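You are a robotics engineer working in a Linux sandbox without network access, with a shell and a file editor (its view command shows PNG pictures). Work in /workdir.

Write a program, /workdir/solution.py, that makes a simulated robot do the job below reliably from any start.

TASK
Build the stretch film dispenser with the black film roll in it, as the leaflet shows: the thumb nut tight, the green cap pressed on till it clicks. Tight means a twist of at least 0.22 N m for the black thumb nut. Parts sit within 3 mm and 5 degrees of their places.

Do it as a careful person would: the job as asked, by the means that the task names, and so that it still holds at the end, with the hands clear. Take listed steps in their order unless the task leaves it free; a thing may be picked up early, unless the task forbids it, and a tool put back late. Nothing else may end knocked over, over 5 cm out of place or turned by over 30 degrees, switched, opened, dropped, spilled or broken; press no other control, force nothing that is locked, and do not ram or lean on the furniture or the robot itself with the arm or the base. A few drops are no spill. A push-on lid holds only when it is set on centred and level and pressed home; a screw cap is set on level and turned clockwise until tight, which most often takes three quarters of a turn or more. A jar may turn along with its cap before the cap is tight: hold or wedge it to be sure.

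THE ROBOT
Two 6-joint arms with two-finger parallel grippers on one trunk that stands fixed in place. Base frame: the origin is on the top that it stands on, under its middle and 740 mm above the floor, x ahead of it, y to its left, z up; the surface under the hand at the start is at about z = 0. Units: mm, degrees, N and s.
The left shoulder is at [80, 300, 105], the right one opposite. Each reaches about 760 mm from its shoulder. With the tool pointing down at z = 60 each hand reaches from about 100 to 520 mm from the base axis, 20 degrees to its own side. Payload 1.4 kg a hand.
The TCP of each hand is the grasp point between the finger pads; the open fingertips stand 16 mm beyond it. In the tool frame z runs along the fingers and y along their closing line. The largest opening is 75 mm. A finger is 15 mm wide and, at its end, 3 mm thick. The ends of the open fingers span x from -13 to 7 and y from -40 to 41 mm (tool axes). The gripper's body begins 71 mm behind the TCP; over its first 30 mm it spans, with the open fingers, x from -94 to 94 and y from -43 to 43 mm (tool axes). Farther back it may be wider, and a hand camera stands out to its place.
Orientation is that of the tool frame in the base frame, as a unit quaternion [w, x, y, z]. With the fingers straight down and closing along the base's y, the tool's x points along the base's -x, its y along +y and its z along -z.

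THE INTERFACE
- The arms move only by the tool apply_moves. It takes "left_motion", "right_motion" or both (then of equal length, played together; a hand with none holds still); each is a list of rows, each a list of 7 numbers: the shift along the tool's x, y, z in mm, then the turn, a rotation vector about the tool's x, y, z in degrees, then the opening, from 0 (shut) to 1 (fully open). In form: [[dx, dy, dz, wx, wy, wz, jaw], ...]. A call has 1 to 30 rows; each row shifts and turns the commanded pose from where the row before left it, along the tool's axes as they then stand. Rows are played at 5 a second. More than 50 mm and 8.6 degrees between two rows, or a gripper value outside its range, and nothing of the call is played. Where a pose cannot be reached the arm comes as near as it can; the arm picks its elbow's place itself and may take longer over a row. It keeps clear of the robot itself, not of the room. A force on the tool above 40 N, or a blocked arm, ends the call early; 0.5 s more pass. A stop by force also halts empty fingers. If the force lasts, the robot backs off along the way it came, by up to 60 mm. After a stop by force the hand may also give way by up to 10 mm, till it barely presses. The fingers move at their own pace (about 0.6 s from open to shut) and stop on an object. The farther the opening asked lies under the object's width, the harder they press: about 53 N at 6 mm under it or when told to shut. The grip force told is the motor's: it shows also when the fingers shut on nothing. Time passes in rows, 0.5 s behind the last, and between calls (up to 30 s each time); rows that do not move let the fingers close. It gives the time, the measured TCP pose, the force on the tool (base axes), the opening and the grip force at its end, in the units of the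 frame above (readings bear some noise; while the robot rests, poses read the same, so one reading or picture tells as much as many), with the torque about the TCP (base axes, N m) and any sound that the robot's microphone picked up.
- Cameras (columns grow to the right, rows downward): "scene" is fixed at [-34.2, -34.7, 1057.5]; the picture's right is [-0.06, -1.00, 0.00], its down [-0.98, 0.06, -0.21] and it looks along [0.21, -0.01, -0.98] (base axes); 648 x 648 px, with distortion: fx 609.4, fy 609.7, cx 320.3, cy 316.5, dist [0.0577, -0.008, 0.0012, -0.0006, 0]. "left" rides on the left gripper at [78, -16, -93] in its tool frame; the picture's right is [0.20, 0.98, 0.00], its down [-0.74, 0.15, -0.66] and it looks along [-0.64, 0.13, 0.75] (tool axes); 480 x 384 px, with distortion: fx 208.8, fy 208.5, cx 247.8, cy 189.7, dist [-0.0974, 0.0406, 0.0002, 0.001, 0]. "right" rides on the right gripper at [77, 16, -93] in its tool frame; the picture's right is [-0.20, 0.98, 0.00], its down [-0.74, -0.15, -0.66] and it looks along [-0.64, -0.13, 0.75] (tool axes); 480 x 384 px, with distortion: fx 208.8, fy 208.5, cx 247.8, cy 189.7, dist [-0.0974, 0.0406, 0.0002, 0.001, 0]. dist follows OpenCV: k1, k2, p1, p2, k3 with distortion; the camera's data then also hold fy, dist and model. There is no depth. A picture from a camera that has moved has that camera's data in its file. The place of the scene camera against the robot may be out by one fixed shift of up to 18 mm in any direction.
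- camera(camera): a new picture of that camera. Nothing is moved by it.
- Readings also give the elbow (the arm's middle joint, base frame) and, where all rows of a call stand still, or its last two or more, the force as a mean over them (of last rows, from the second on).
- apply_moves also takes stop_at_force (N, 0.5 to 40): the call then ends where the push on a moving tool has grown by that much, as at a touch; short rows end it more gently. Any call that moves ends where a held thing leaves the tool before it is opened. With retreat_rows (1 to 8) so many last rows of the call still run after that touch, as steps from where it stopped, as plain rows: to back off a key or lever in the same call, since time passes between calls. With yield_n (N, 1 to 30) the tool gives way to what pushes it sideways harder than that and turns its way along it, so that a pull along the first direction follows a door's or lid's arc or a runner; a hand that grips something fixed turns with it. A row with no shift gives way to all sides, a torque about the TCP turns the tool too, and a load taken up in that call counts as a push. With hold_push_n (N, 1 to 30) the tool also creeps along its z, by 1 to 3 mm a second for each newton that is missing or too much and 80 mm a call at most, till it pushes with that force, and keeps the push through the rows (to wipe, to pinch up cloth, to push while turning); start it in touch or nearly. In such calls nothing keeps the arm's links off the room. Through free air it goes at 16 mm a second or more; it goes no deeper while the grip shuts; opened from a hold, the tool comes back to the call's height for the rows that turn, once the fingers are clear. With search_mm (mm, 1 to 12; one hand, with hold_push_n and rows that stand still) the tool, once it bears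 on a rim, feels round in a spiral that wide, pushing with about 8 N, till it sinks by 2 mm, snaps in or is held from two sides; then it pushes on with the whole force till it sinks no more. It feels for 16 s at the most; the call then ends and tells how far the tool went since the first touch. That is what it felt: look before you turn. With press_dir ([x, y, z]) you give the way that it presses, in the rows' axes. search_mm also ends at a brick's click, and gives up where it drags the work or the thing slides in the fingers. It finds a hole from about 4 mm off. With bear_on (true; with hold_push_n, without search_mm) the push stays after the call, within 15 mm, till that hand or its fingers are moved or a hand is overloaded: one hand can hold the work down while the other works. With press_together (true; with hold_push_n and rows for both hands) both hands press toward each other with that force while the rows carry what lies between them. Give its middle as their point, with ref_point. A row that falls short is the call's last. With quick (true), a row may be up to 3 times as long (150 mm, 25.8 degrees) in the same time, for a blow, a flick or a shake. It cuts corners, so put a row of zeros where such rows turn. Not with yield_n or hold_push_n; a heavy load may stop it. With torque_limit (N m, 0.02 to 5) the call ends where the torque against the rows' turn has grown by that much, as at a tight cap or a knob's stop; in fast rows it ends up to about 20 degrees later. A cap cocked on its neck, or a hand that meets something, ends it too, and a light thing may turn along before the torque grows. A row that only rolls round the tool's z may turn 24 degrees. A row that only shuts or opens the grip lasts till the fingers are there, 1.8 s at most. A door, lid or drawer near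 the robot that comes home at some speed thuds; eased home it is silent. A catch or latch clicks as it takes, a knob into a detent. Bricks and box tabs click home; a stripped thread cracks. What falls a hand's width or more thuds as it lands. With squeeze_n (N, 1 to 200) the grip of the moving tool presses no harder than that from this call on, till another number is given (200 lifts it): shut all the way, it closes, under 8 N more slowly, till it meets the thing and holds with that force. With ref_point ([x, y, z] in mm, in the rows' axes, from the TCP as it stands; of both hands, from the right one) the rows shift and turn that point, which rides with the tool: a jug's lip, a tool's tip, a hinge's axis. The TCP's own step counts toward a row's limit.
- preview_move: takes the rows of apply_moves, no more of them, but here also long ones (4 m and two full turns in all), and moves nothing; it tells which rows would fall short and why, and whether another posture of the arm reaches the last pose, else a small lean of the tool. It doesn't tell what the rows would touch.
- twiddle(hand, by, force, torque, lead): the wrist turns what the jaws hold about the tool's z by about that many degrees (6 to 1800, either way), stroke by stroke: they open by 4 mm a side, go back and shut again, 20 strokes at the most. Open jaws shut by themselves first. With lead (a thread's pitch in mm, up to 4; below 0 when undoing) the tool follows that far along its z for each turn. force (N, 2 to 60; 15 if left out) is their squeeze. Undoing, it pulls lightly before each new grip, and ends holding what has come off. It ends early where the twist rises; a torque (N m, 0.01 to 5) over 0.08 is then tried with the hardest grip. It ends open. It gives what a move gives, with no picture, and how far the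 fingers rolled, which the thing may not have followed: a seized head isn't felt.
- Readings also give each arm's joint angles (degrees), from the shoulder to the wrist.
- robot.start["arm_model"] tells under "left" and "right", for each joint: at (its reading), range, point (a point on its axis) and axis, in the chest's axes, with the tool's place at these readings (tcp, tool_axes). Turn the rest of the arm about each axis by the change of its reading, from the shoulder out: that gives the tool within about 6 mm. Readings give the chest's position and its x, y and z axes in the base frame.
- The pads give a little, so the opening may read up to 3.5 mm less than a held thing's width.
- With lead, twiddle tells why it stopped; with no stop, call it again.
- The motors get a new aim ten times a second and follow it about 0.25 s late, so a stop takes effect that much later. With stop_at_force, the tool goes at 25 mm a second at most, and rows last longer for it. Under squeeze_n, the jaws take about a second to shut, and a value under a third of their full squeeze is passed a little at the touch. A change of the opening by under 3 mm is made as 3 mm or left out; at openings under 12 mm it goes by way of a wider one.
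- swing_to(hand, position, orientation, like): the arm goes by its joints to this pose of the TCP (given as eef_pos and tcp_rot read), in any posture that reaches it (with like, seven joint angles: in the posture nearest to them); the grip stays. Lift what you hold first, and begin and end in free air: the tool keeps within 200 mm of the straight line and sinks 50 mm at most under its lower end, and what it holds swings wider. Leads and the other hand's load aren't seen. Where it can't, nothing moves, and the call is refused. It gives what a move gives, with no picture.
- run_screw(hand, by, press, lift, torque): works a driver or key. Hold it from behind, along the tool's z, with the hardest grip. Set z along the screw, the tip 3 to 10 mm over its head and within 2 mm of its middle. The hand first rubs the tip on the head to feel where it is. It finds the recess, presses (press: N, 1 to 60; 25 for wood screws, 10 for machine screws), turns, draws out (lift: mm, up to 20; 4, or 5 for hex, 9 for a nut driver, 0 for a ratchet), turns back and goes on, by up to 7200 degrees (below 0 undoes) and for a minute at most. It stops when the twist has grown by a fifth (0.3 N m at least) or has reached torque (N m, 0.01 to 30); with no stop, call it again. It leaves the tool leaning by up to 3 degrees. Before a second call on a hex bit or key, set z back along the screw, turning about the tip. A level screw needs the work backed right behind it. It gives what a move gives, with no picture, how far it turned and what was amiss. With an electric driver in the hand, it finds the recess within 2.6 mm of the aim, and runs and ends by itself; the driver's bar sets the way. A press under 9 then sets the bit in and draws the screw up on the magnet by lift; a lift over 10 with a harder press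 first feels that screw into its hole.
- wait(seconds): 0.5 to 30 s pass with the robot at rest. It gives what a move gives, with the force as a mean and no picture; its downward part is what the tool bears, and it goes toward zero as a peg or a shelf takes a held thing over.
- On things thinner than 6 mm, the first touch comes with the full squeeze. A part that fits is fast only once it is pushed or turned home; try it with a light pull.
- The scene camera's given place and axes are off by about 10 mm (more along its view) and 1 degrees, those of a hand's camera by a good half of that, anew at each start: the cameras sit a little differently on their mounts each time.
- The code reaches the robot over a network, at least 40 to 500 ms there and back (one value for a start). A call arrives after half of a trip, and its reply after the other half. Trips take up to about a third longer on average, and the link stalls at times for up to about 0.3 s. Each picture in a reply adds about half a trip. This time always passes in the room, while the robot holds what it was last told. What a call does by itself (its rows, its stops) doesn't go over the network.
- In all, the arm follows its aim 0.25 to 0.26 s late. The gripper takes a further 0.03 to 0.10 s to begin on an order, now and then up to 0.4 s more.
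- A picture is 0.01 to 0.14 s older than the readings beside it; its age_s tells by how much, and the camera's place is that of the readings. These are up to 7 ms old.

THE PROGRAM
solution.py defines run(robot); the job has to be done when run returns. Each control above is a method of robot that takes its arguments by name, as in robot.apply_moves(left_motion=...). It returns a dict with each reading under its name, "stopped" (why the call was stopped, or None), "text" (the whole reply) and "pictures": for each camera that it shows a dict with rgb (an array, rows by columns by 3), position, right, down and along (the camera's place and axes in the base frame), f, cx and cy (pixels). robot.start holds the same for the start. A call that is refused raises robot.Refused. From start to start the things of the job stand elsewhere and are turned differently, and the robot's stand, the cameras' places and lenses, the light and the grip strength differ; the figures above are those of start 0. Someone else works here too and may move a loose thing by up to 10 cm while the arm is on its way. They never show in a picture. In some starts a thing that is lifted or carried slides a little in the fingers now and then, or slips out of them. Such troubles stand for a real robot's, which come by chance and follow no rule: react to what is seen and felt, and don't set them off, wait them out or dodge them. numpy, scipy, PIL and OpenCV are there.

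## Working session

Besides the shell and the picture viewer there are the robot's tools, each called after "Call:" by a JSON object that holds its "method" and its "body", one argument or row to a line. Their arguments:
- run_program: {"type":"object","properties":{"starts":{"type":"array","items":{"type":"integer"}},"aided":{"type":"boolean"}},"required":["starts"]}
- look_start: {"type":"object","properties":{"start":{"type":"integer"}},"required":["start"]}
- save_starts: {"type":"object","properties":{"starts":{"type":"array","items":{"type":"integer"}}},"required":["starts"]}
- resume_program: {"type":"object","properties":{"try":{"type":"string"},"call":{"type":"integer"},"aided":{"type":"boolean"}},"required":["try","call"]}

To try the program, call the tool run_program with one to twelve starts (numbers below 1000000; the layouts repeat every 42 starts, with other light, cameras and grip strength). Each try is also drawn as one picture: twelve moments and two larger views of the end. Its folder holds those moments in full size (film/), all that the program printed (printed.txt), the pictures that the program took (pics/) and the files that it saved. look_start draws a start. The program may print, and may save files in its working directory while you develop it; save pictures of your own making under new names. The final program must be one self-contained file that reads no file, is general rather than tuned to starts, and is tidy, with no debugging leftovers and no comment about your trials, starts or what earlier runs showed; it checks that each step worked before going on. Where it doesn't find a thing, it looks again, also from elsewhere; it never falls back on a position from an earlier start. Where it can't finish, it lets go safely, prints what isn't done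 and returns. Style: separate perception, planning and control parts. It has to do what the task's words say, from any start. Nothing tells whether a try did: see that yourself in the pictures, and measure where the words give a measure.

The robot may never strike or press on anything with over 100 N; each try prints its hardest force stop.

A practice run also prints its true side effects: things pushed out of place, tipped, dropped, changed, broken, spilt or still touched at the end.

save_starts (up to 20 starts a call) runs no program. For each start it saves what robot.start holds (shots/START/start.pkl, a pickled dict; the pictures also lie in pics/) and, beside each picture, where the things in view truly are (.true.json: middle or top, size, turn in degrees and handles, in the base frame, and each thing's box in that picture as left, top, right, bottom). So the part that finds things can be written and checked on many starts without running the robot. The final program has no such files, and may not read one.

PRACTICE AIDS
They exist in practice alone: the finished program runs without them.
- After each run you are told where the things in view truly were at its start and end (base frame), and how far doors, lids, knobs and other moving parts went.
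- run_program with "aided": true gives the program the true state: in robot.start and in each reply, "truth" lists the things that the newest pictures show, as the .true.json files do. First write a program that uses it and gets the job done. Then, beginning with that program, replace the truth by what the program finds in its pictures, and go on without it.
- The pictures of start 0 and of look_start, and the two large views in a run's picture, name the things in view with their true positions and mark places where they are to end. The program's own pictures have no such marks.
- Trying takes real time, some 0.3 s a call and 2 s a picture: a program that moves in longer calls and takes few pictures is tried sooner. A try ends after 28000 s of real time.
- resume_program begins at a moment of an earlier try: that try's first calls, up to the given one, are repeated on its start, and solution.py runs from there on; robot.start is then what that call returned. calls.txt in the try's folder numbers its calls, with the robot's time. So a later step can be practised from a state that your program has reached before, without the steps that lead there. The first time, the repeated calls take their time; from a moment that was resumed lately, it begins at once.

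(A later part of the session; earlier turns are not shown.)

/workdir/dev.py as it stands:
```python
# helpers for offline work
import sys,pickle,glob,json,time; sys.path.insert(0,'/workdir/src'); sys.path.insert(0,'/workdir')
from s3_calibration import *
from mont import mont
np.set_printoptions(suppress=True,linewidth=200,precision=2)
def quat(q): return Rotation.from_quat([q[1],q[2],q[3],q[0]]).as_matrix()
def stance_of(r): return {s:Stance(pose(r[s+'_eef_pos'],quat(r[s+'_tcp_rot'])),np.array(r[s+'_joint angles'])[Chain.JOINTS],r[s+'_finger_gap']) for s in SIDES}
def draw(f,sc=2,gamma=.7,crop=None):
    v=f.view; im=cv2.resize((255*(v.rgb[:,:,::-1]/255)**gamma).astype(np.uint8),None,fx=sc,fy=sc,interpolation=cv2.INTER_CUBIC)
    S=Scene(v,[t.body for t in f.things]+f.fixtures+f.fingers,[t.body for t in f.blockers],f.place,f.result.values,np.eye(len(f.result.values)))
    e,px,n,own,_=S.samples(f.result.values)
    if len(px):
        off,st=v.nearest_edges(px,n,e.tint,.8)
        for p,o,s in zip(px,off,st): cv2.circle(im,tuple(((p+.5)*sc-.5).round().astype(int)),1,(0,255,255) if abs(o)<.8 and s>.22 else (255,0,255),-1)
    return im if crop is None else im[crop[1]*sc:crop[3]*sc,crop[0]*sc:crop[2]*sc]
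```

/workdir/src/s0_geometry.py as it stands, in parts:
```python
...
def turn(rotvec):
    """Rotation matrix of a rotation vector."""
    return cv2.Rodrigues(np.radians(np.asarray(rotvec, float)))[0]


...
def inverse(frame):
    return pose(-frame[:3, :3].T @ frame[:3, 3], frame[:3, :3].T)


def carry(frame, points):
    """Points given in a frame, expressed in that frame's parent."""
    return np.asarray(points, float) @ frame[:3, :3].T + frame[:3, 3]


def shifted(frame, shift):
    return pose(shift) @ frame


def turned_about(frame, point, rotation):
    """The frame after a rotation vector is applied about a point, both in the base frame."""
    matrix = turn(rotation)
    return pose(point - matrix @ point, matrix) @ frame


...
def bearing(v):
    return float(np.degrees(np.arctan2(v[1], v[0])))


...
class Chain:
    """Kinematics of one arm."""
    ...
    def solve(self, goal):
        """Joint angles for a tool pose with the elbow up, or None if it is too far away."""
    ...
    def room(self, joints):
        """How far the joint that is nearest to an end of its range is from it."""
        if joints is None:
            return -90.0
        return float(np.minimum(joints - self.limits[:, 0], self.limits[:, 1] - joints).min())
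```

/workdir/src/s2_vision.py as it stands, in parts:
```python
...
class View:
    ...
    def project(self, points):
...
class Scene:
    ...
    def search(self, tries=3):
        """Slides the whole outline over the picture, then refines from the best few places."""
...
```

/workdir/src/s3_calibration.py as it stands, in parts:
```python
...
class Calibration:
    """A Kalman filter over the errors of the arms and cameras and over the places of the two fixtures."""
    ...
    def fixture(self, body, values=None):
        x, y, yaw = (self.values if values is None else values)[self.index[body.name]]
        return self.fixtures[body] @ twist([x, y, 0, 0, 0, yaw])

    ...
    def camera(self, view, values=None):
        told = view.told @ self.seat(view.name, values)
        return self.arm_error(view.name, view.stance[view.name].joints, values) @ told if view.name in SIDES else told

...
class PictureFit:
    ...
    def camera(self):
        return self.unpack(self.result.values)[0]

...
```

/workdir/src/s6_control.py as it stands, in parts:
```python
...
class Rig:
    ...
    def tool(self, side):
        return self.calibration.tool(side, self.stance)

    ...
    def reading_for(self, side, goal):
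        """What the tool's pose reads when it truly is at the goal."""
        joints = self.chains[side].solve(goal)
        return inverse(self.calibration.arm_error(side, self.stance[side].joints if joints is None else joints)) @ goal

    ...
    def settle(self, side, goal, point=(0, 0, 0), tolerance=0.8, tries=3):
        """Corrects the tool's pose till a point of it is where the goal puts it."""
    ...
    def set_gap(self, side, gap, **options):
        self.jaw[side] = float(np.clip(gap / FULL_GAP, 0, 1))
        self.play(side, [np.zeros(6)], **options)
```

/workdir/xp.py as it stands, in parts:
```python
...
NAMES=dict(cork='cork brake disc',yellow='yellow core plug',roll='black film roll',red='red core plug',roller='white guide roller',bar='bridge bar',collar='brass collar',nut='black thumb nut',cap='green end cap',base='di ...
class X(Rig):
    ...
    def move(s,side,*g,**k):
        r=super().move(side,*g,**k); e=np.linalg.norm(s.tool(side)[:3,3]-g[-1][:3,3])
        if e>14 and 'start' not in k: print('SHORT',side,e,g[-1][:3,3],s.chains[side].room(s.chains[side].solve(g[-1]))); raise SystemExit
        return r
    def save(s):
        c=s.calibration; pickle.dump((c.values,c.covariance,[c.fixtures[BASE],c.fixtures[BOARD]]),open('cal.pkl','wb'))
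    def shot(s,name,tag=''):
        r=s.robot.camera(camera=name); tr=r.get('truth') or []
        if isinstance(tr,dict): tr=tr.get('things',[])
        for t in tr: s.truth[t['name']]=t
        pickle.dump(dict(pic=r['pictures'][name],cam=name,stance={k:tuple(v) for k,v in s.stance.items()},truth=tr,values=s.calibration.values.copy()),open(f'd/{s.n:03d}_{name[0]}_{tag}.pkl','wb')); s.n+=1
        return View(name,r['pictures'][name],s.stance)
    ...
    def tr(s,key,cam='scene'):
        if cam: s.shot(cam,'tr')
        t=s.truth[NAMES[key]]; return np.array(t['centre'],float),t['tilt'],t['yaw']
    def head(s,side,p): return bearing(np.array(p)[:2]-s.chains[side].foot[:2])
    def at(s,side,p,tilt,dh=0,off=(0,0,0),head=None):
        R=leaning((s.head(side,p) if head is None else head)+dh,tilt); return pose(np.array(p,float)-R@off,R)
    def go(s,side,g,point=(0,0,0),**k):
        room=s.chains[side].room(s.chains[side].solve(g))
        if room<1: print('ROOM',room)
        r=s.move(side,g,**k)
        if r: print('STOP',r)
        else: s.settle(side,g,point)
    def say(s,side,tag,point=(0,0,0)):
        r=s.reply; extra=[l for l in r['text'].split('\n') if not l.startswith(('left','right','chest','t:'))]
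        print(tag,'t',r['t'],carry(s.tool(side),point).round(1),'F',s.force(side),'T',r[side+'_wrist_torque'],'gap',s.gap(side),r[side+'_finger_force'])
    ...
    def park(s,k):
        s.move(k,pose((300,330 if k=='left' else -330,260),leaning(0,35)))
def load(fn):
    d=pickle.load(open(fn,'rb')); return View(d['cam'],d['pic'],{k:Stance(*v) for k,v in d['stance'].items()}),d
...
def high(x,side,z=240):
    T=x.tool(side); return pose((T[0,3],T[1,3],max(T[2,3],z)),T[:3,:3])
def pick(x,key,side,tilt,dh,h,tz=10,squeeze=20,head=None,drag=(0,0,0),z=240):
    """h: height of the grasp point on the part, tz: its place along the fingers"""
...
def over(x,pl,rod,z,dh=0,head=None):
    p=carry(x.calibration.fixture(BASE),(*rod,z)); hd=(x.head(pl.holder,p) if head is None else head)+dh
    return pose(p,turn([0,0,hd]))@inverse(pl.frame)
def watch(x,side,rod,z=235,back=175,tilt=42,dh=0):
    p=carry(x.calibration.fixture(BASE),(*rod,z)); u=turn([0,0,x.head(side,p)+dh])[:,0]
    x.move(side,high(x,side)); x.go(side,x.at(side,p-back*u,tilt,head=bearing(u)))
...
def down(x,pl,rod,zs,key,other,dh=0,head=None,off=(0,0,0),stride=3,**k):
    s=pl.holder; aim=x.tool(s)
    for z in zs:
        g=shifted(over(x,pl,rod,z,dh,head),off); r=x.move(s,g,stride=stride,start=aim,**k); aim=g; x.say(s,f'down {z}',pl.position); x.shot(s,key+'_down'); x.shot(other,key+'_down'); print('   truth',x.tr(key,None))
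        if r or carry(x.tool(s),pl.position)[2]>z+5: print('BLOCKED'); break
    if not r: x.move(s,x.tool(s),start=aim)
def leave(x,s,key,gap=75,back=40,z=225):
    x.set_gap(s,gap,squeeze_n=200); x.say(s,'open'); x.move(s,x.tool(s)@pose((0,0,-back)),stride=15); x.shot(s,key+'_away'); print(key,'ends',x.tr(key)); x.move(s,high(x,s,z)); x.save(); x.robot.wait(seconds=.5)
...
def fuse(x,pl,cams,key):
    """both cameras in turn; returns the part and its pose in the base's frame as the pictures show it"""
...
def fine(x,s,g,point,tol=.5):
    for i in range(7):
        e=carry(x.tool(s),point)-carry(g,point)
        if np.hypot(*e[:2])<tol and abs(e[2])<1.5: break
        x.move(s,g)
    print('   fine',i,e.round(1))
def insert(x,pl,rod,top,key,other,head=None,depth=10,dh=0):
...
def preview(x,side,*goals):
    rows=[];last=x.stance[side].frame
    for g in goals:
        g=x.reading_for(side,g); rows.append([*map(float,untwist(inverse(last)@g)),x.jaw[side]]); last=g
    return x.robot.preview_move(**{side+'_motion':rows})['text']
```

```bash
cd /workdir; cut -c1-200 runs/019_start0/printed.txt; python3 - <<'E'
import json,glob,numpy as np
rows=[]
for n in range(40):
    seen={}
    for f in glob.glob(f'shots/{n}/pics/*.true.json'):
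        d=json.load(open(f)); d=d['things'] if isinstance(d,dict) else d
        for t in d: seen[t['name']]=t
    for k,t in seen.items():
        c=np.array(t['centre'])
        if np.hypot(*c[:2])<175 and any(w in k for w in ['cork','plug','roll','collar','nut','cap','bar']): rows.append((round(np.hypot(*c[:2])),n,k,c))
for r in sorted(rows,key=lambda r:r[0]): print(r)
E
```

```text
0 -60 room 37 right hand would fall short: row 3 (row 3: the arm would meet the robot's body; short by 7.0 mm and 0.0 degrees; no clear posture reaches the last pose from here; it does with the tool t
0 -40 room 36 right hand would fall short: row 3 (row 3: the arm would meet the robot's body; short by 12.0 mm and 0.0 degrees; no clear posture reaches the last pose from here; it does with the tool 
0 -20 room 36 right hand would fall short: row 3 (row 3: the arm would meet the robot's body; short by 29.0 mm and 0.0 degrees; no clear posture reaches the last pose from here; it does with the tool 
0 0 room 36 right hand would fall short: row 3 (row 3: the arm would meet the robot's body; short by 44.0 mm and 1.0 degrees; no clear posture reaches the last pose from here; it does with the tool tu
0 20 room 36 right hand would fall short: row 2, 3 (row 2: the arm would meet the robot's body; short by 16.0 mm and 6.0 degrees; no clear posture reaches the last pose from here; it does with the too
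0 40 room 36 right hand would fall short: row 2, 3 (row 2: the arm would meet the robot's body; short by 31.0 mm and 14.0 degrees; no clear posture reaches the last pose from here; it does with the to
15 -60 room 43 right hand would fall short: row 3 (row 3: the arm would meet the robot's body; short by 28.0 mm and 0.0 degrees; no clear posture reaches the last pose from here; it does with the tool
15 -40 room 42 right hand would fall short: row 3 (row 3: the arm would meet the robot's body; short by 13.0 mm and 0.0 degrees; no clear posture reaches the last pose from here; it does with the tool
15 -20 room 42 right hand would fall short: row 3 (row 3: the arm would meet the robot's body; short by 18.0 mm and 0.0 degrees; no clear posture reaches the last pose from here; it does with the tool
15 0 room 41 right hand would fall short: row 3 (row 3: the arm would meet the robot's body; short by 26.0 mm and 0.0 degrees; no clear posture reaches the last pose from here; it does with the tool t
15 20 room 42 right hand would fall short: row 3 (row 3: the arm would meet the robot's body; short by 43.0 mm and 0.0 degrees; no clear posture reaches the last pose from here; it does with the tool 
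15 40 room 42 right hand would fall short: row 3 (row 3: the arm would meet the robot's body; short by 18.0 mm and 0.0 degrees; no clear posture reaches the last pose from here; it does with the tool 
30 -60 room 38 right hand would fall short: row 2, 3 (row 2: the arm would meet the robot's body; short by 14.0 mm and 1.0 degrees; no clear posture reaches the last pose from here; it does with the t
30 -40 room 32 right hand would fall short: row 3 (row 3: the arm would meet the robot's body; short by 11.0 mm and 0.0 degrees; no clear posture reaches the last pose from here; it does with the tool
30 -20 room 28 right hand would fall short: row 3 (row 3: the arm would meet the robot's body; short by 7.0 mm and 0.0 degrees; no clear posture reaches the last pose from here; it does with the tool 
30 0 room 27 right hand would fall short: row 2, 3 (row 2: the arm would meet the robot's body; short by 36.0 mm and 9.0 degrees; no clear posture reaches the last pose from here; it does with the too
30 20 room 28 every row is in reach
30 40 room 32 every row is in reach
45 -60 room 34 right hand would fall short: row 3 (row 3: the arm would meet the robot's body; short by 45.0 mm and 0.0 degrees; no clear posture reaches the last pose from here; it does with the tool
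45 -40 room 22 right hand would fall short: row 3 (row 3: the arm would meet the robot's body; short by 8.0 mm and 0.0 degrees; no clear posture reaches the last pose from here; it does with the tool 
45 -20 room 15 every row is in reach
45 0 room 12 right hand would fall short: row 2, 3 (row 2: the arm would meet the robot's body; short by 101.0 mm and 28.0 degrees; no clear posture reaches the last pose from here; it does with the t
45 20 room 15 right hand would fall short: row 2, 3 (row 2: the arm would meet the robot's body; short by 87.0 mm and 35.0 degrees; no clear posture reaches the last pose from here; it does with the t
45 40 room 22 every row is in reach
(88, 0, 'brass collar', array([ 68., -56.,   6.]))
(92, 1, 'black thumb nut', array([ 82., -42.,  10.]))
(98, 25, 'brass collar', array([ 90., -40.,   6.]))
(110, 15, 'brass collar', array([110.,  -6.,   6.]))
(112, 10, 'green end cap', array([103., -45.,   9.]))
(113, 7, 'red core plug', array([112., -11.,  18.]))
(114, 19, 'black thumb nut', array([108., -36.,  10.]))
(126, 28, 'black thumb nut', array([121., -36.,  10.]))
(129, 11, 'black film roll', array([91., 92., 53.]))
(133, 27, 'red core plug', array([111.,  73.,  18.]))
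(135, 20, 'black thumb nut', array([134., -17.,  10.]))
(135, 38, 'red core plug', array([ 98., -93.,  18.]))
(136, 9, 'green end cap', array([133., -28.,   9.]))
(140, 21, 'black thumb nut', array([118., -75.,  10.]))
(141, 32, 'green end cap', array([121.,  72.,   9.]))
(141, 38, 'yellow core plug', array([ 66., 125.,  14.]))
(142, 25, 'black thumb nut', array([134.,  47.,  10.]))
(147, 8, 'red core plug', array([109., -99.,  18.]))
(148, 2, 'yellow core plug', array([135.,  61.,  14.]))
(149, 26, 'black film roll', array([149.,  -1.,  53.]))
(149, 38, 'brass collar', array([142.,  45.,   6.]))
(154, 14, 'cork brake disc', array([ 79., 132.,   5.]))
(157, 8, 'cork brake disc', array([156., -16.,   5.]))
(157, 22, 'yellow core plug', array([153.,  33.,  14.]))
(158, 28, 'brass collar', array([133.,  86.,   6.]))
(158, 33, 'cork brake disc', array([156.,  26.,   5.]))
(163, 13, 'black film roll', array([127., 102.,  53.]))
(163, 18, 'black thumb nut', array([162., -14.,  10.]))
(165, 34, 'green end cap', array([159., -44.,   9.]))
(165, 39, 'red core plug', array([134., -97.,  18.]))
(167, 12, 'red core plug', array([161.,  44.,  18.]))
(167, 29, 'cork brake disc', array([128., 108.,   5.]))
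(168, 30, 'red core plug', array([148., -80.,  18.]))
(169, 16, 'yellow core plug', array([168.,  13.,  14.]))
(170, 0, 'cork brake disc', array([169., -22.,   5.]))
(170, 1, 'green end cap', array([161.,  54.,   9.]))
(172, 23, 'black film roll', array([169., -33.,  53.]))
(172, 27, 'black thumb nut', array([162., -57.,  10.]))
(172, 32, 'brass collar', array([ 108., -134.,    6.]))
(173, 3, 'yellow core plug', array([129., 116.,  14.]))
(173, 24, 'yellow core plug', array([170., -34.,  14.]))
```

```bash
cd /workdir; cat > solution.py <<'E'
import sys; sys.path.insert(0,'/workdir')
from xp import *
import re
def run(robot):
    x=X(robot,'/workdir/cal_c.pkl'); s,o='right','left'
    x.move(s,x.at(s,(220,-160,200),30)); x.park(o)
    rng=np.random.default_rng(0); out=[]
    for gap in (46,75):
      x.set_gap(s,gap)
      for i in range(90):
        tilt=rng.uniform(5,50); dh=rng.uniform(-70,70); a=rng.uniform(-75,35); z=rng.choice([5,5,5,20,60,120]); u=turn([0,0,a])[:,0]
        hd=x.head(s,110*u)+dh
        gs=[x.at(s,r*u+[0,0,z],tilt,0,(2.5,0,16),head=hd) for r in [230,215,200]+list(range(190,55,-5))]
        if min(x.chains[s].room(x.chains[s].solve(g)) for g in gs[::4])<3: continue
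        t=preview(x,s,*gs); m=re.search(r'short: row (\d+)',t)
        out.append((gap,[x.reading_for(s,g) for g in gs],int(m.group(1))-1 if m else None,t))
    pickle.dump(out,open('bound.pkl','wb')); print(len(out))
    pl=pick(x,'collar',s,32,35,6,tz=16,squeeze=200,z=200)
    x.move(s,high(x,s,100),x.at(s,(200,-40,230),30)); x.go(s,over(x,pl,SPINDLE,206)); watch(x,o,SPINDLE)
    pl=insert(x,pl,SPINDLE,196,'collar',o)
    down(x,pl,SPINDLE,(173,),'collar',o); leave(x,s,'collar',gap=45,z=215)
E
```

```text
(no output)
```

Call:
{"method": "resume_program", "body": {
  "try": "018_start0",
  "call": 421,
  "aided": true
}}

```text
start 0: the program ran to its end; ended at 527 s after 216 calls; force stops 0; side effects: none; picture: runs/020_start0/film.png
truly, at the start (base frame, mm): cork brake disc middle [169.0, -22.0, 5.0], turned 90.0 degrees; yellow core plug middle [457.0, 14.0, 14.0], turned 161.0 degrees; black film roll middle [224.0, 171.0, 53.0], turned 63.0 degrees; red core plug middle [495.0, -272.0, 18.0], turned -116.0 degrees; white guide roller middle [388.0, -245.0, 69.0], turned -90.0 degrees; bridge bar middle [334.0, -193.0, 23.0], turned -91.0 degrees; brass collar middle [68.0, -56.0, 6.0], turned 101.0 degrees; black thumb nut middle [195.0, 4.0, 11.0], turned -48.0 degrees; green end cap middle [389.0, 57.0, 9.0], turned 179.0 degrees; amber shade middle [395.0, 290.0, 43.0], turned 90.0 degrees; amber shade middle [445.0, 370.0, 43.0], turned 90.0 degrees; amber shade middle [345.0, 370.0, 43.0], turned 90.0 degrees; silver knob middle [280.0, 300.0, 9.0], turned 90.0 degrees; silver knob middle [260.0, 370.0, 9.0], turned 90.0 degrees; brass sleeve middle [435.0, 485.0, 15.0], turned 90.0 degrees; brass sleeve middle [435.0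, 570.0, 15.0], turned 90.0 degrees
truly, at the end (base frame, mm): cork brake disc middle [305.0, 58.0, 23.0], turned 97.0 degrees; yellow core plug middle [306.0, 57.0, 42.0], turned 152.0 degrees; black film roll middle [306.0, 57.0, 90.0], turned 16.0 degrees; red core plug middle [305.0, 58.0, 143.0], turned -99.0 degrees; white guide roller middle [306.0, -28.0, 99.0], turned -51.0 degrees; bridge bar middle [306.0, 16.0, 166.0], turned -90.0 degrees; brass collar middle [305.0, 58.0, 177.0], turned 33.0 degrees; black thumb nut middle [188.0, -2.0, 10.0], turned -52.0 degrees; green end cap middle [389.0, 57.0, 9.0], turned 179.0 degrees; dispenser base middle [305.0, 15.0, 98.0], turned -90.0 degrees; silver knob middle [280.0, 300.0, 9.0], turned 90.0 degrees; silver knob middle [260.0, 370.0, 9.0], turned 90.0 degrees; amber shade middle [395.0, 290.0, 43.0], turned 90.0 degrees; amber shade middle [345.0, 370.0, 43.0], turned 90.0 degrees; leaflet middle [635.0, 56.0, 133.0], turned -82.0 degrees; amber shade middle [445.0, 370.0, 43.0], turned 90.0 degrees
165
collar seen [-5.8  8.8  3. ] sup 0.81
collar seen [-5.7  7.8  4. ] sup 0.76
at t 494.9 [ 65.9 -46.1   9.9] F [1.2 2.7 1.9] T [-0.04, -0.05, 0.07] gap 46.0 0.6
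shut t 497.3 [ 65.5 -45.9   9.9] F [0.5 1.7 1. ] T [-0.07, -0.01, -0.01] gap 19.2 52.7
   right moved [ 1.5 -0.2  0.9  0.1 -2.2 -0. ] sup [0.92 0.83 0.  ] in base [  0.44  45.2  205.43] axis [-1.1 -1.7] yaw 55.5
   left moved [-1.5 -0.   0.5  0.  -0.1 -0. ] sup [0.57 0.71 1.  ] in base [  0.33  42.8  206.77] axis [-1.1 -1.8] yaw 55.3
   truth (array([304.,  58., 211.]), 1, 33.0)
   fine 4 [-0.1 -0.3  0.2]
   right moved [-0.3 -0.1  0.6  0.1  2.1  0. ] sup [0.91 0.89 0.  ] in base [ -0.24  43.04 199.9 ] axis [1.2 1.9] yaw 55.5
   left moved [-1.2 -0.   0.2  0.   0.   0. ] sup [0.37 0.73 1.  ] in base [ -0.88  41.36 200.99] axis [1.3 1.8] yaw 55.5
   truth (array([305.,  58., 204.]), 2, 33.0)
   fine 1 [ 0.3 -0.2 -1.4]
try t 518.3 [308.3  58.5 186.9] F [1.1 2.1 1.2] T [-0.03, 0.02, -0.03] gap 19.2 53.0
   truth (array([305.,  58., 190.]), 1, 33.0)
down 173 t 520.4 [308.2  58.5 174. ] F [3.5 5.8 4.1] T [-0.09, 0.08, -0.02] gap 19.2 53.3
   truth (array([305.,  58., 177.]), 1, 33.0)
open t 522.8 [305.5  55.5 192.4] F [1.6 0.8 0.7] T [-0.04, 0.03, 0.0] gap 45.3 0.0
collar ends (array([305.,  58., 177.]), 0, 33.0)
```

```bash
cd /workdir; cp runs/020_start0/cal.pkl cal_d.pkl; cp runs/020_start0/bound.pkl .; tail -3 runs/020_start0/calls.txt; cat > solution.py <<'E'
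import sys; sys.path.insert(0,'/workdir')
from xp import *
import re
def run(robot):
    x=X(robot,'/workdir/cal_d.pkl'); s,o='left','right'
    x.park(o)
    pl=pick(x,'nut',s,28,0,14,tz=8,squeeze=200,z=220)
    x.move(s,high(x,s,150),x.at(s,(200,80,235),30)); x.go(s,over(x,pl,SPINDLE,206,30)); watch(x,o,SPINDLE,z=245,back=190)
    for i in range(3):
        pl=fuse(x,pl,[s,o],'nut'); print('   truth',x.tr('nut',None)); g=over(x,pl,SPINDLE,199,30); fine(x,s,g,pl.position)
    pickle.dump(pl.frame,open('held.pkl','wb')); x.save(); x.robot.wait(seconds=.5)
    aim=g
    for k in range(3):
        g=shifted(aim,[0,0,-4]); x.move(s,g,start=aim,stride=2); aim=g; x.say(s,'down',pl.position); print('   truth',x.tr('nut',o))
    p=carry(x.calibration.fixture(BASE),(*SPINDLE,190))
    for k in range(6):
        g=turned_about(aim,p,[0,0,-12]); x.move(s,turned_about(aim,p,[0,0,-6]),g,start=aim); aim=g; x.say(s,'turn',pl.position); print('   truth',x.tr('nut',o), 'heading %.1f'%bearing(x.tool(s)[:,1]))
    x.shot(s,'nut_t'); x.set_gap(s,55); x.say(s,'open',pl.position); print('   truth',x.tr('nut',o)); x.shot(s,'nut_t')
E
```

```text
635 524.4 s camera
636 525.4 s apply_moves
637 526.5 s wait
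```

Call:
{"method": "resume_program", "body": {
  "try": "020_start0",
  "call": 637,
  "aided": true
}}

```text
start 0: the program ran to its end; ended at 584 s after 63 calls; force stops 0; side effects: none; picture: runs/021_start0/film.png
truly, at the start (base frame, mm): cork brake disc middle [169.0, -22.0, 5.0], turned 90.0 degrees; yellow core plug middle [457.0, 14.0, 14.0], turned 161.0 degrees; black film roll middle [224.0, 171.0, 53.0], turned 63.0 degrees; red core plug middle [495.0, -272.0, 18.0], turned -116.0 degrees; white guide roller middle [388.0, -245.0, 69.0], turned -90.0 degrees; bridge bar middle [334.0, -193.0, 23.0], turned -91.0 degrees; brass collar middle [68.0, -56.0, 6.0], turned 101.0 degrees; black thumb nut middle [195.0, 4.0, 11.0], turned -48.0 degrees; green end cap middle [389.0, 57.0, 9.0], turned 179.0 degrees; amber shade middle [395.0, 290.0, 43.0], turned 90.0 degrees; amber shade middle [445.0, 370.0, 43.0], turned 90.0 degrees; amber shade middle [345.0, 370.0, 43.0], turned 90.0 degrees; silver knob middle [280.0, 300.0, 9.0], turned 90.0 degrees; silver knob middle [260.0, 370.0, 9.0], turned 90.0 degrees; brass sleeve middle [435.0, 485.0, 15.0], turned 90.0 degrees; brass sleeve middle [435.0, 570.0, 15.0], turned 90.0 degrees
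truly, at the end (base frame, mm): cork brake disc middle [305.0, 58.0, 23.0], turned 97.0 degrees; yellow core plug middle [306.0, 57.0, 42.0], turned 152.0 degrees; black film roll middle [306.0, 57.0, 90.0], turned 16.0 degrees; red core plug middle [305.0, 58.0, 143.0], turned -99.0 degrees; white guide roller middle [306.0, -28.0, 99.0], turned -51.0 degrees; bridge bar middle [306.0, 16.0, 166.0], turned -90.0 degrees; brass collar middle [305.0, 58.0, 177.0], turned 33.0 degrees; black thumb nut middle [305.0, 58.0, 200.0], turned -71.0 degrees; green end cap middle [389.0, 57.0, 9.0], turned 179.0 degrees; dispenser base middle [305.0, 15.0, 98.0], turned -90.0 degrees; amber shade middle [395.0, 290.0, 43.0], turned 90.0 degrees; silver knob middle [280.0, 300.0, 9.0], turned 90.0 degrees; leaflet middle [635.0, 56.0, 133.0], turned -82.0 degrees; amber shade middle [345.0, 370.0, 43.0], turned 90.0 degrees; silver knob middle [260.0, 370.0, 9.0], turned 90.0 degrees; amber shade middle [445.0, 370.0, 43.0], turned 90.0 degrees
6] T [0.02, 0.0, 0.0] gap 62.0 0.0
shut t 547.7 [189.6  -7.   15.2] F [ 0.5 -1.4 -0.2] T [0.01, 0.02, -0.01] gap 37.7 52.5
   left moved [-0.2  0.3  0.5 -0.  -1.1  0. ] sup [0.69 0.91 0.96] in base [  0.74  40.96 207.92] axis [-1.5  0.4] yaw -14.0
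   right moved [-0.   0.   0.5  0.   0.5 -0. ] sup [0.3  0.75 1.  ] in base [  0.8   42.93 207.85] axis [-0.7  0.2] yaw -13.9
   truth (array([303.,  56., 217.]), 0, 1.0)
   fine 2 [ 0.2  0.3 -0.6]
   left moved [ 0.4  0.1 -0.5  0.1 -0.5  0. ] sup [0.69 0.82 0.96] in base [  0.49  41.31 198.32] axis [-0.6 -0.1] yaw -14.1
   right moved [ 0.6  0.   0.4  0.   0.2 -0. ] sup [0.5 0.8 1. ] in base [  1.18  42.95 198.39] axis [-0.3 -0.3] yaw -13.9
   truth (array([302.,  56., 208.]), 1, 1.0)
   fine 2 [ 0.  -0.1  0.3]
   left moved [-0.9 -0.  -0.8  0.1 -0.   0. ] sup [0.74 0.95 0.97] in base [ -1.5   41.17 199.1 ] axis [-0.3  0.3] yaw -14.3
   right moved [ 0.9  0.   0.4  0.   0.3 -0. ] sup [0.38 0.78 1.  ] in base [ -0.09  42.64 199.07] axis [0.2 0.1] yaw -14.1
   truth (array([301.,  56., 208.]), 1, 1.0)
   fine 0 [-0.1 -0.4  0.1]
down t 571.1 [308.1  60.  196.9] F [ 1.4 -3.2  2.2] T [0.06, 0.02, 0.0] gap 37.7 53.0
   truth (array([301.,  57., 206.]), 1, 1.0)
down t 572.6 [308.1  59.8 196.7] F [-0.3 -1.7  3. ] T [0.07, 0.06, 0.01] gap 37.7 52.5
   truth (array([301.,  57., 206.]), 1, 1.0)
down t 574.2 [308.5  59.8 196.6] F [-0.4 -1.2  3.9] T [0.05, 0.08, 0.03] gap 37.7 52.9
   truth (array([301.,  57., 206.]), 1, 1.0)
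turn t 575.5 [309.3  58.8 196.7] F [ 0.5 -1.7  5.8] T [0.09, 0.04, 0.04] gap 37.7 52.6
   truth (array([302.,  58., 206.]), 2, -11.0) heading 64.0
turn t 576.8 [311.8  57.2 191.7] F [ 0.7 -2.3  2.1] T [0.09, 0.07, 0.12] gap 37.7 53.6
   truth (array([305.,  58., 200.]), 0, -23.0) heading 52.3
turn t 578.2 [311.4  56.4 191.5] F [-4.2  2.  -2.9] T [-0.12, -0.08, 0.11] gap 37.7 52.9
   truth (array([305.,  58., 200.]), 0, -35.0) heading 40.5
turn t 579.5 [310.7  56.1 191.3] F [-1.2  0.4 -1.8] T [-0.02, 0.05, 0.07] gap 37.7 52.9
   truth (array([305.,  58., 200.]), 0, -47.0) heading 28.4
turn t 580.8 [309.2  55.6 190.8] F [ 0.3 -2.3  0.2] T [0.25, 0.32, 0.08] gap 37.7 52.8
   truth (array([305.,  58., 200.]), 0, -59.0) heading 16.0
turn t 582.1 [307.8  55.  190.1] F [-3.1  1.2 -4. ] T [-0.34, 0.17, 0.05] gap 37.7 52.7
   truth (array([305.,  57., 200.]), 0, -71.0) heading 4.2
open t 583.6 [307.9  57.1 189.8] F [ 0.3 -0.2 -0.5] T [-0.09, 0.0, 0.02] gap 54.7 0.1
   truth (array([305.,  58., 200.]), 0, -71.0)
```

```bash
cd /workdir; ls runs/021_start0/d | tr '\n' ' '; tail -22 runs/021_start0/calls.txt | tr '\n' ';'; head -4 runs/021_start0/printed.txt; cat > w1.py <<'E'
from xp import *
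import sys
def crop(fn,key,half=50,sc=6,gamma=.55):
    v,d=load(fn); t=[t for t in d['truth'] if t['name']==NAMES[key]][0]; b=t['box'] if 'box' in t else None
    c=np.array([(b[0]+b[2])/2,(b[1]+b[3])/2]).astype(int)
    im=cv2.getRectSubPix(v.rgb,(2*half,2*half),tuple(map(float,c)))
    return cv2.resize((255*(im[:,:,::-1]/255)**gamma).astype(np.uint8),None,fx=sc,fy=sc,interpolation=cv2.INTER_CUBIC)
if __name__=='__main__':
    fs=sorted(glob.glob('runs/021_start0/d/*.pkl')); print(load(fs[1])[1]['truth'][0])
    ims=[crop(fs[i],'nut',h,s) for i,h,s in [(1,50,4),(2,50,4),(8,50,4),(9,25,8),(-1,50,4),(-2,25,8)]]
    cv2.imwrite('v/m.png',np.vstack([np.hstack(ims[:3]),np.hstack(ims[3:])]))
E
python3 w1.py
```

```text
000_s_tr.pkl 001_l_nut_look.pkl 002_l_nut_look.pkl 003_l_nut_at.pkl 004_l_nut_h.pkl 005_r_nut_h.pkl 006_l_nut_h.pkl 007_r_nut_h.pkl 008_l_nut_h.pkl 009_r_nut_h.pkl 010_r_tr.pkl 011_r_tr.pkl 012_r_tr.pkl 013_r_tr.pkl 014_r_tr.pkl 015_r_tr.pkl 016_r_tr.pkl 017_r_tr.pkl 018_r_tr.pkl 019_l_nut_t.pkl 020_r_tr.pkl 021_l_nut_t.pkl 679 571.1 s apply_moves;680 571.3 s camera;681 572.6 s apply_moves;682 572.8 s camera;683 574.2 s apply_moves;684 574.3 s camera;685 575.5 s apply_moves;686 575.7 s camera;687 576.8 s apply_moves;688 577.0 s camera;689 578.2 s apply_moves;690 578.3 s camera;691 579.5 s apply_moves;692 579.6 s camera;693 580.8 s apply_moves;694 580.9 s camera;695 582.1 s apply_moves;696 582.3 s camera;697 582.5 s camera;698 583.6 s apply_moves;699 583.8 s camera;700 584.0 s camera;nut seen [-0.5 -7.2  1.8] sup 0.78
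nut seen [-0.5 -7.3  1.7] sup 0.73
at t 544.8 [189.8  -7.   15.3] F [ 1.6 -2.   0.6] T [0.02, 0.0, 0.0] gap 62.0 0.0
shut t 547.7 [189.6  -7.   15.2] F [ 0.5 -1.4 -0.2] T [0.01, 0.02, -0.01] gap 37.7 52.5
{'name': 'cork brake disc', 'centre': [305.0, 58.0, 23.0], 'size': [54.0, 54.0, 10.0], 'yaw': 97.0, 'tilt': 0, 'foot_top_z': [18.0, 28.0]}Traceback (most recent call last):
  File "/workdir/w1.py", line 10, in <module>
    ims=[crop(fs[i],'nut',h,s) for i,h,s in [(1,50,4),(2,50,4),(8,50,4),(9,25,8),(-1,50,4),(-2,25,8)]]
         ~~~~^^^^^^^^^^^^^^^^^
  File "/workdir/w1.py", line 5, in crop
    c=np.array([(b[0]+b[2])/2,(b[1]+b[3])/2]).astype(int)
                 ~^^^
TypeError: 'NoneType' object is not subscriptable
```

```bash
cd /workdir; cat > w1.py <<'E'
from xp import *
import sys
def calib(d,fn='cal_d.pkl'):
    st=pickle.load(open('/workdir/shots/0/start.pkl','rb')); c=Calibration({k:Chain(st,k) for k in SIDES}); c.values,c.covariance,fx=pickle.load(open(fn,'rb')); c.fixtures={BASE:fx[0],BOARD:fx[1]}; c.values=d['values']; return c
def crop(fn,key,half=50,sc=6,gamma=.55):
    v,d=load(fn); t=[t for t in d['truth'] if t['name']==NAMES[key]][0]; c=calib(d)
    c=v.project(carry(inverse(c.camera(v)),np.array(t['centre'])+c.fixture(BASE)[:3,3]-[305,15,0]))
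    im=cv2.getRectSubPix(v.rgb,(2*half,2*half),tuple(map(float,c)))
    return cv2.resize((255*(im[:,:,::-1]/255)**gamma).astype(np.uint8),None,fx=sc,fy=sc,interpolation=cv2.INTER_CUBIC)
if __name__=='__main__':
    fs=sorted(glob.glob('runs/021_start0/d/*.pkl')); print([t for t in load(fs[1])[1]['truth'] if 'nut' in t['name']])
    ims=[crop(fs[i],'nut',h,s) for i,h,s in [(1,50,4),(2,50,4),(8,50,4),(9,25,8),(-1,50,4),(-2,25,8)]]
    cv2.imwrite('v/m.png',np.vstack([np.hstack(ims[:3]),np.hstack(ims[3:])]))
E
python3 w1.py
```

```text
[{'name': 'black thumb nut', 'centre': [188.0, -2.0, 10.0], 'size': [40.0, 40.0, 20.0], 'yaw': -52.0, 'tilt': 0, 'foot_top_z': [0.0, 20.0]}]
```

View /workdir/v/m.png

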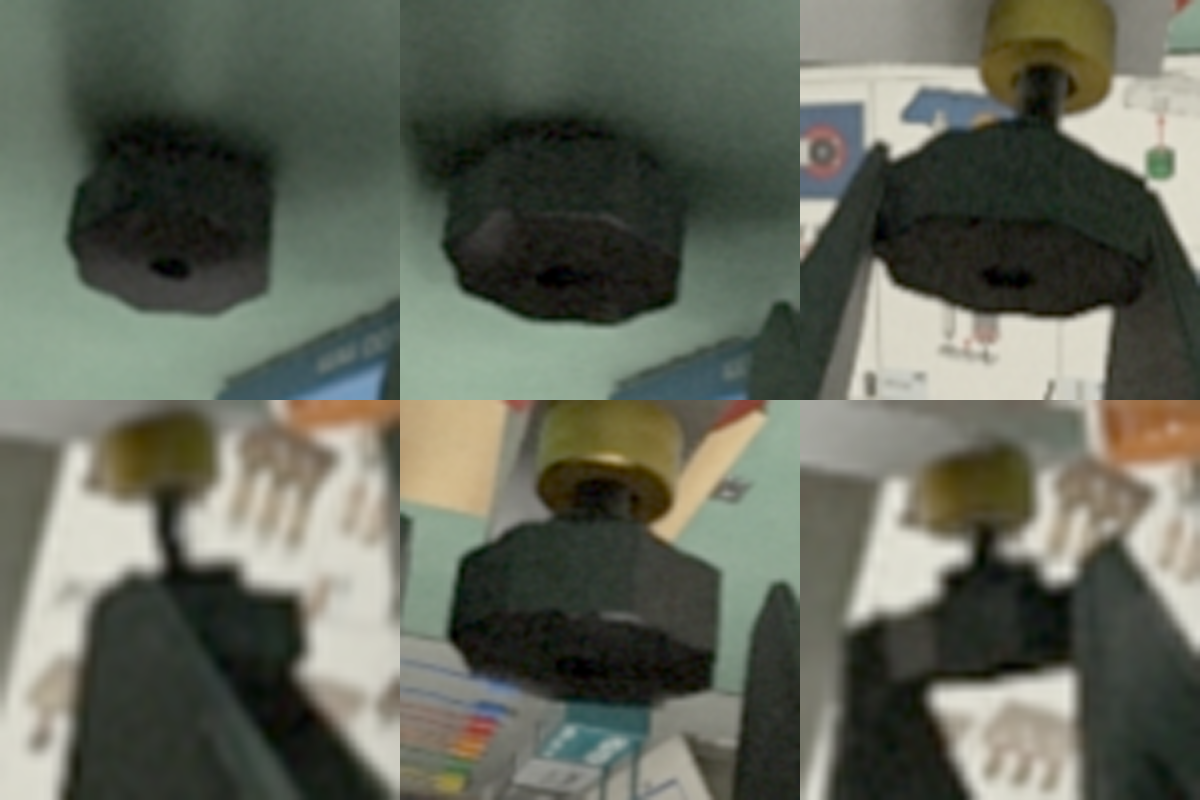

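```bash
cd /workdir; cp runs/021_start0/cal.pkl cal_e.pkl; cat > solution.py <<'E'
import sys; sys.path.insert(0,'/workdir')
from xp import *
import re
def run(robot):
    x=X(robot,'/workdir/cal_e.pkl'); s,o='left','right'
    x.set_gap(s,55,squeeze_n=200)
    c=carry(x.tool(s),(0.5,0,8)); print(c); p=c.copy(); gp=(0.5,0,8)
    for n in range(9):
        T=x.tool(s); h=bearing(T[:,1])-90; h0=x.head(s,p)
        G=lambda dh:x.at(s,p,28,dh,gp)
        x.move(s,*[G(d) for d in np.linspace(h-h0,50,10)[1:]]); x.settle(s,G(50),gp)
        x.set_gap(s,0); x.say(s,'shut',gp); print('   truth',x.tr('nut',o))
        aim=x.tool(s); q=carry(aim,gp)
        for k in range(3):
            gs=[turned_about(aim,q,[0,0,-a]) for a in (6,12,18,24,30)]; x.move(s,*gs,start=aim); aim=gs[-1]; x.say(s,'turn',gp)
            print('   truth',x.tr('nut',o),x.tr('base',None), 'lag %.1f'%(bearing(x.tool(s)[:,1])-bearing(aim[:,1])))
        p[2]=carry(x.tool(s),gp)[2]
        x.set_gap(s,55)
E
```

```text
(no output)
```

Call:
{"method": "resume_program", "body": {
  "try": "021_start0",
  "call": 700,
  "aided": true
}}

```text
start 0: the program ran to its end; ended at 714 s after 105 calls; force stops 0; side effects: none; picture: runs/022_start0/film.png
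truly, at the start (base frame, mm): cork brake disc middle [169.0, -22.0, 5.0], turned 90.0 degrees; yellow core plug middle [457.0, 14.0, 14.0], turned 161.0 degrees; black film roll middle [224.0, 171.0, 53.0], turned 63.0 degrees; red core plug middle [495.0, -272.0, 18.0], turned -116.0 degrees; white guide roller middle [388.0, -245.0, 69.0], turned -90.0 degrees; bridge bar middle [334.0, -193.0, 23.0], turned -91.0 degrees; brass collar middle [68.0, -56.0, 6.0], turned 101.0 degrees; black thumb nut middle [195.0, 4.0, 11.0], turned -48.0 degrees; green end cap middle [389.0, 57.0, 9.0], turned 179.0 degrees; amber shade middle [395.0, 290.0, 43.0], turned 90.0 degrees; amber shade middle [445.0, 370.0, 43.0], turned 90.0 degrees; amber shade middle [345.0, 370.0, 43.0], turned 90.0 degrees; silver knob middle [280.0, 300.0, 9.0], turned 90.0 degrees; silver knob middle [260.0, 370.0, 9.0], turned 90.0 degrees; brass sleeve middle [435.0, 485.0, 15.0], turned 90.0 degrees; brass sleeve middle [435.0, 570.0, 15.0], turned 90.0 degrees
truly, at the end (base frame, mm): cork brake disc middle [305.0, 58.0, 23.0], turned 97.0 degrees; yellow core plug middle [306.0, 57.0, 42.0], turned 152.0 degrees; black film roll middle [306.0, 57.0, 90.0], turned 16.0 degrees; red core plug middle [305.0, 58.0, 143.0], turned -99.0 degrees; white guide roller middle [306.0, -28.0, 99.0], turned -51.0 degrees; bridge bar middle [306.0, 16.0, 166.0], turned -90.0 degrees; brass collar middle [305.0, 58.0, 177.0], turned 33.0 degrees; black thumb nut middle [305.0, 58.0, 197.0], turned -156.0 degrees; green end cap middle [389.0, 57.0, 9.0], turned 179.0 degrees; dispenser base middle [305.0, 15.0, 98.0], turned -90.0 degrees; amber shade middle [395.0, 290.0, 43.0], turned 90.0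 degrees; silver knob middle [280.0, 300.0, 9.0], turned 90.0 degrees; leaflet middle [635.0, 56.0, 133.0], turned -82.0 degrees; amber shade middle [345.0, 370.0, 43.0], turned 90.0 degrees; silver knob middle [260.0, 370.0, 9.0], turned 90.0 degrees; amber shade middle [445.0, 370.0, 43.0], turned 90.0 degrees
8, 0.13] gap 38.0 53.5
   truth (array([305.,  58., 199.]), 0, 173.0) (array([305.,  15.,  98.]), 0, -90.0) lag 0.7
turn t 669.2 [308.4  58.8 202.2] F [ 3.8 -4.2  5.1] T [0.21, 0.33, 0.13] gap 38.0 52.8
   truth (array([305.,  58., 198.]), 0, 143.0) (array([305.,  15.,  98.]), 0, -90.0) lag 0.7
turn t 671.1 [307.1  58.  201.1] F [-2.3  2.5 -0.2] T [-0.34, -0.05, 0.09] gap 38.0 52.6
   truth (array([305.,  57., 198.]), 0, 112.0) (array([305.,  15.,  98.]), 0, -90.0) lag 0.3
shut t 679.2 [307.5  60.7 201.7] F [-0.1 -0.4  1.1] T [0.08, 0.0, 0.01] gap 37.8 53.5
   truth (array([305.,  58., 198.]), 0, 112.0)
turn t 681.1 [308.4  59.1 202.9] F [ 3.3 -2.9  6.4] T [0.0, 0.34, 0.09] gap 37.8 52.8
   truth (array([305.,  58., 198.]), 0, 82.0) (array([305.,  15.,  98.]), 0, -90.0) lag 0.5
turn t 683.0 [308.3  58.2 202.4] F [-0.8  0.   0.3] T [0.09, 0.49, 0.05] gap 37.8 52.6
   truth (array([305.,  58., 198.]), 0, 53.0) (array([305.,  15.,  98.]), 0, -90.0) lag 0.9
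turn t 684.9 [307.   57.8 201.5] F [-2.4  0.9  0. ] T [-0.15, 0.23, 0.1] gap 37.8 52.9
   truth (array([305.,  57., 198.]), 0, 23.0) (array([305.,  15.,  98.]), 0, -90.0) lag 0.6
shut t 693.0 [307.1  60.5 201.6] F [-0.1  2.9 -0.1] T [-0.06, -0.01, -0.04] gap 38.0 52.4
   truth (array([305.,  58., 198.]), 0, 24.0)
turn t 694.9 [308.6  59.3 202.4] F [-2.   0.9  1.2] T [-0.2, 0.1, 0.14] gap 38.0 53.1
   truth (array([305.,  57., 198.]), 0, -6.0) (array([305.,  15.,  98.]), 0, -90.0) lag 0.6
turn t 697.1 [307.7  57.7 202.2] F [-2.8  2.9  0.4] T [-0.13, 0.36, 0.09] gap 38.0 52.8
   truth (array([305.,  58., 198.]), 0, -35.0) (array([305.,  15.,  98.]), 0, -90.0) lag 0.6
turn t 699.0 [307.1  57.8 201.3] F [-3.2  1.9 -0.5] T [-0.19, 0.29, 0.09] gap 38.0 52.7
   truth (array([305.,  58., 198.]), 0, -66.0) (array([305.,  15.,  98.]), 0, -90.0) lag 0.3
shut t 707.0 [307.6  60.4 200.9] F [ 1.3 -0.1  0.9] T [0.01, 0.0, -0.03] gap 38.0 53.2
   truth (array([305.,  58., 198.]), 0, -66.0)
turn t 709.0 [308.2  59.2 201.8] F [ 1.4 -1.1  1.8] T [-0.31, -0.04, 0.11] gap 38.0 53.3
   truth (array([305.,  57., 198.]), 0, -95.0) (array([305.,  15.,  98.]), 0, -90.0) lag 1.0
turn t 710.9 [308.8  58.5 202. ] F [ 0.7 -1.6  1.8] T [0.02, 0.05, 0.1] gap 38.0 52.8
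   truth (array([305.,  58., 198.]), 0, -126.0) (array([305.,  15.,  98.]), 0, -90.0) lag 0.7
turn t 712.8 [307.4  58.3 200.7] F [-1.7  0.6  0.3] T [0.29, 0.36, 0.04] gap 38.0 53.1
   truth (array([305.,  58., 197.]), 0, -156.0) (array([305.,  15.,  98.]), 0, -90.0) lag 0.4
```

```bash
cd /workdir; tail -2 runs/022_start0/calls.txt; cat > solution.py <<'E'
import sys; sys.path.insert(0,'/workdir')
from xp import *
import re
def run(robot):
    x=X(robot,'/workdir/cal_e.pkl'); s,o='left','right'
    x.set_gap(s,55,squeeze_n=200)
    gp=(0.5,0,8); p=np.array([307.5,59,200.5])
    for n in range(14):
        T=x.tool(s); h=bearing(T[:,1])-90; h0=x.head(s,p)
        G=lambda dh:x.at(s,p,28,dh,gp)
        x.move(s,*[G(d) for d in np.linspace(h-h0,65,19)[1:]]); x.settle(s,G(65),gp)
        x.set_gap(s,0)
        aim=x.tool(s); q=carry(aim,gp)
        gs=[turned_about(aim,q,[0,0,-a]) for a in range(6,121,6)]; r=x.move(s,*gs,start=aim,torque_limit=0.3); aim=gs[-1]; x.say(s,'turn',gp)
        print('   truth',x.tr('nut',o),x.tr('base',None), 'lag %.1f'%(bearing(x.tool(s)[:,1])-bearing(aim[:,1])),r)
        if r: break
        p[2]-=1.25/3
        x.set_gap(s,55)
    x.robot.wait(seconds=1)
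E
```

```text
804 712.9 s camera
805 714.1 s apply_moves
```

Call:
{"method": "resume_program", "body": {
  "try": "022_start0",
  "call": 805,
  "aided": true
}}

```text
start 0: the program ran to its end; ended at 881 s after 87 calls; force stops 0; side effects: film knob is still touched; picture: runs/023_start0/film.png
truly, at the start (base frame, mm): cork brake disc middle [169.0, -22.0, 5.0], turned 90.0 degrees; yellow core plug middle [457.0, 14.0, 14.0], turned 161.0 degrees; black film roll middle [224.0, 171.0, 53.0], turned 63.0 degrees; red core plug middle [495.0, -272.0, 18.0], turned -116.0 degrees; white guide roller middle [388.0, -245.0, 69.0], turned -90.0 degrees; bridge bar middle [334.0, -193.0, 23.0], turned -91.0 degrees; brass collar middle [68.0, -56.0, 6.0], turned 101.0 degrees; black thumb nut middle [195.0, 4.0, 11.0], turned -48.0 degrees; green end cap middle [389.0, 57.0, 9.0], turned 179.0 degrees; amber shade middle [395.0, 290.0, 43.0], turned 90.0 degrees; amber shade middle [445.0, 370.0, 43.0], turned 90.0 degrees; amber shade middle [345.0, 370.0, 43.0], turned 90.0 degrees; silver knob middle [280.0, 300.0, 9.0], turned 90.0 degrees; silver knob middle [260.0, 370.0, 9.0], turned 90.0 degrees; brass sleeve middle [435.0, 485.0, 15.0], turned 90.0 degrees; brass sleeve middle [435.0, 570.0, 15.0], turned 90.0 degrees
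truly, at the end (base frame, mm): cork brake disc middle [305.0, 58.0, 23.0], turned 97.0 degrees; yellow core plug middle [306.0, 58.0, 42.0], turned 152.0 degrees; black film roll middle [306.0, 57.0, 90.0], turned 16.0 degrees; red core plug middle [305.0, 58.0, 143.0], turned -99.0 degrees; white guide roller middle [306.0, -28.0, 99.0], turned -51.0 degrees; bridge bar middle [306.0, 16.0, 166.0], turned -90.0 degrees; brass collar middle [305.0, 58.0, 177.0], turned 33.0 degrees; black thumb nut middle [305.0, 58.0, 193.0], turned -51.0 degrees; green end cap middle [389.0, 57.0, 9.0], turned 179.0 degrees; dispenser base middle [305.0, 15.0, 98.0], turned -90.0 degrees; amber shade middle [395.0, 290.0, 43.0], turned 90.0 degrees; silver knob middle [280.0, 300.0, 9.0], turned 90.0 degrees; leaflet middle [635.0, 56.0, 133.0], turned -82.0 degrees; amber shade middle [345.0, 370.0, 43.0], turned 90.0 degrees; silver knob middle [260.0, 370.0, 9.0], turned 90.0 degrees; amber shade middle [445.0, 370.0, 43.0], turned 90.0 degrees
turn t 727.5 [306.   58.4 200.3] F [ 1.8 -0.6  1.5] T [-0.07, 0.34, 0.06] gap 38.8 52.9
   truth (array([305.,  58., 197.]), 0, 85.0) (array([305.,  15.,  98.]), 0, -90.0) lag 1.0 None
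turn t 742.1 [306.2  58.  200. ] F [-2.1  1.4  1. ] T [-0.11, 0.35, 0.08] gap 38.7 52.3
   truth (array([305.,  58., 197.]), 0, -34.0) (array([305.,  15.,  98.]), 0, -90.0) lag 0.8 None
turn t 756.6 [305.8  58.8 198.3] F [-0.1  0.1  0.5] T [0.15, 0.54, 0.03] gap 38.7 52.5
   truth (array([305.,  58., 196.]), 0, -152.0) (array([305.,  15.,  98.]), 0, -90.0) lag 0.9 None
turn t 771.2 [306.   58.  199.1] F [-1.9  2.3 -0.1] T [-0.05, 0.46, 0.12] gap 38.5 53.0
   truth (array([305.,  58., 196.]), 0, 90.0) (array([305.,  15.,  98.]), 0, -90.0) lag 1.0 None
turn t 784.0 [306.5  58.3 198.2] F [-4.3  3.6  0.2] T [-0.21, 0.09, 0.11] gap 38.3 53.3
   truth (array([305.,  58., 195.]), 0, -28.0) (array([305.,  15.,  98.]), 0, -90.0) lag 0.9 None
turn t 797.9 [306.7  59.1 197.6] F [ 1.7 -1.9  0.5] T [-0.03, 0.24, 0.13] gap 38.0 52.8
   truth (array([305.,  58., 195.]), 0, -146.0) (array([305.,  15.,  98.]), 0, -90.0) lag 1.2 None
turn t 810.0 [306.1  58.6 198. ] F [-1.3  0.2  0. ] T [-0.11, 0.29, 0.06] gap 38.0 52.7
   truth (array([305.,  58., 195.]), 0, 95.0) (array([305.,  15.,  98.]), 0, -90.0) lag 0.8 None
turn t 822.8 [306.4  57.7 197.5] F [-2.   1.2  1. ] T [-0.22, 0.28, 0.08] gap 37.8 53.3
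   truth (array([305.,  58., 194.]), 0, -24.0) (array([305.,  15.,  98.]), 0, -90.0) lag 0.5 None
turn t 836.5 [305.5  57.3 196.9] F [ 1.3  0.2 -0.4] T [-0.12, 0.35, 0.01] gap 38.0 53.0
   truth (array([305.,  58., 194.]), 0, -144.0) (array([305.,  15.,  98.]), 0, -90.0) lag 0.9 None
turn t 851.0 [306.5  57.9 195.4] F [-5.4  2.5  0.5] T [-0.27, 0.1, 0.12] gap 37.8 52.7
   truth (array([305.,  58., 193.]), 0, 96.0) (array([305.,  15.,  98.]), 0, -90.0) lag 0.8 None
turn t 866.2 [306.6  58.3 196.5] F [-2.1  0.4  0.1] T [-0.03, 0.14, 0.14] gap 38.0 52.9
   truth (array([305.,  58., 193.]), 0, -24.0) (array([305.,  15.,  98.]), 0, -90.0) lag 0.6 None
      >> left ['stopped in row 6 (left hand): the torque grew by the amount asked; the commanded pose is now the measured one']
turn t 878.9 [308.2  60.2 197.6] F [-0.5  2.4  0.1] T [0.03, -0.07, -0.14] gap 38.0 52.7
   truth (array([305.,  58., 193.]), 0, -51.0) (array([305.,  15.,  98.]), 0, -90.0) lag 93.7 stopped in row 6 (left hand): the torque grew by the amount asked; the commanded pose is now the measured one
```

```bash
cd /workdir; tail -9 runs/023_start0/calls.txt; cat > solution.py <<'E'
import sys; sys.path.insert(0,'/workdir')
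from xp import *
import re
def run(robot):
    x=X(robot,'/workdir/cal_e.pkl'); s,o='left','right'
    gp=(0.5,0,8); x.jaw[s]=0
    aim=x.tool(s); q=carry(aim,gp)
    for k in range(26):
        g=turned_about(aim,q,[0,0,-3]); r=x.move(s,g,start=aim); aim=g; R=x.reply
        print(k,'Tz',R['left_wrist_torque'],'F',R['left_force'],'gap',x.gap(s),'nut',x.tr('nut',o)[2],'base',x.tr('base',None)[0][:2],x.tr('base',None)[2], 'lag %.1f'%(bearing(x.tool(s)[:,1])-bearing(aim[:,1])),r)
E
```

```text
884 867.5 s apply_moves
885 871.8 s apply_moves
886 872.7 s apply_moves
887 873.6 s apply_moves
888 874.5 s apply_moves
889 876.0 s apply_moves
890 878.9 s apply_moves
891 879.1 s camera
892 880.8 s wait
```

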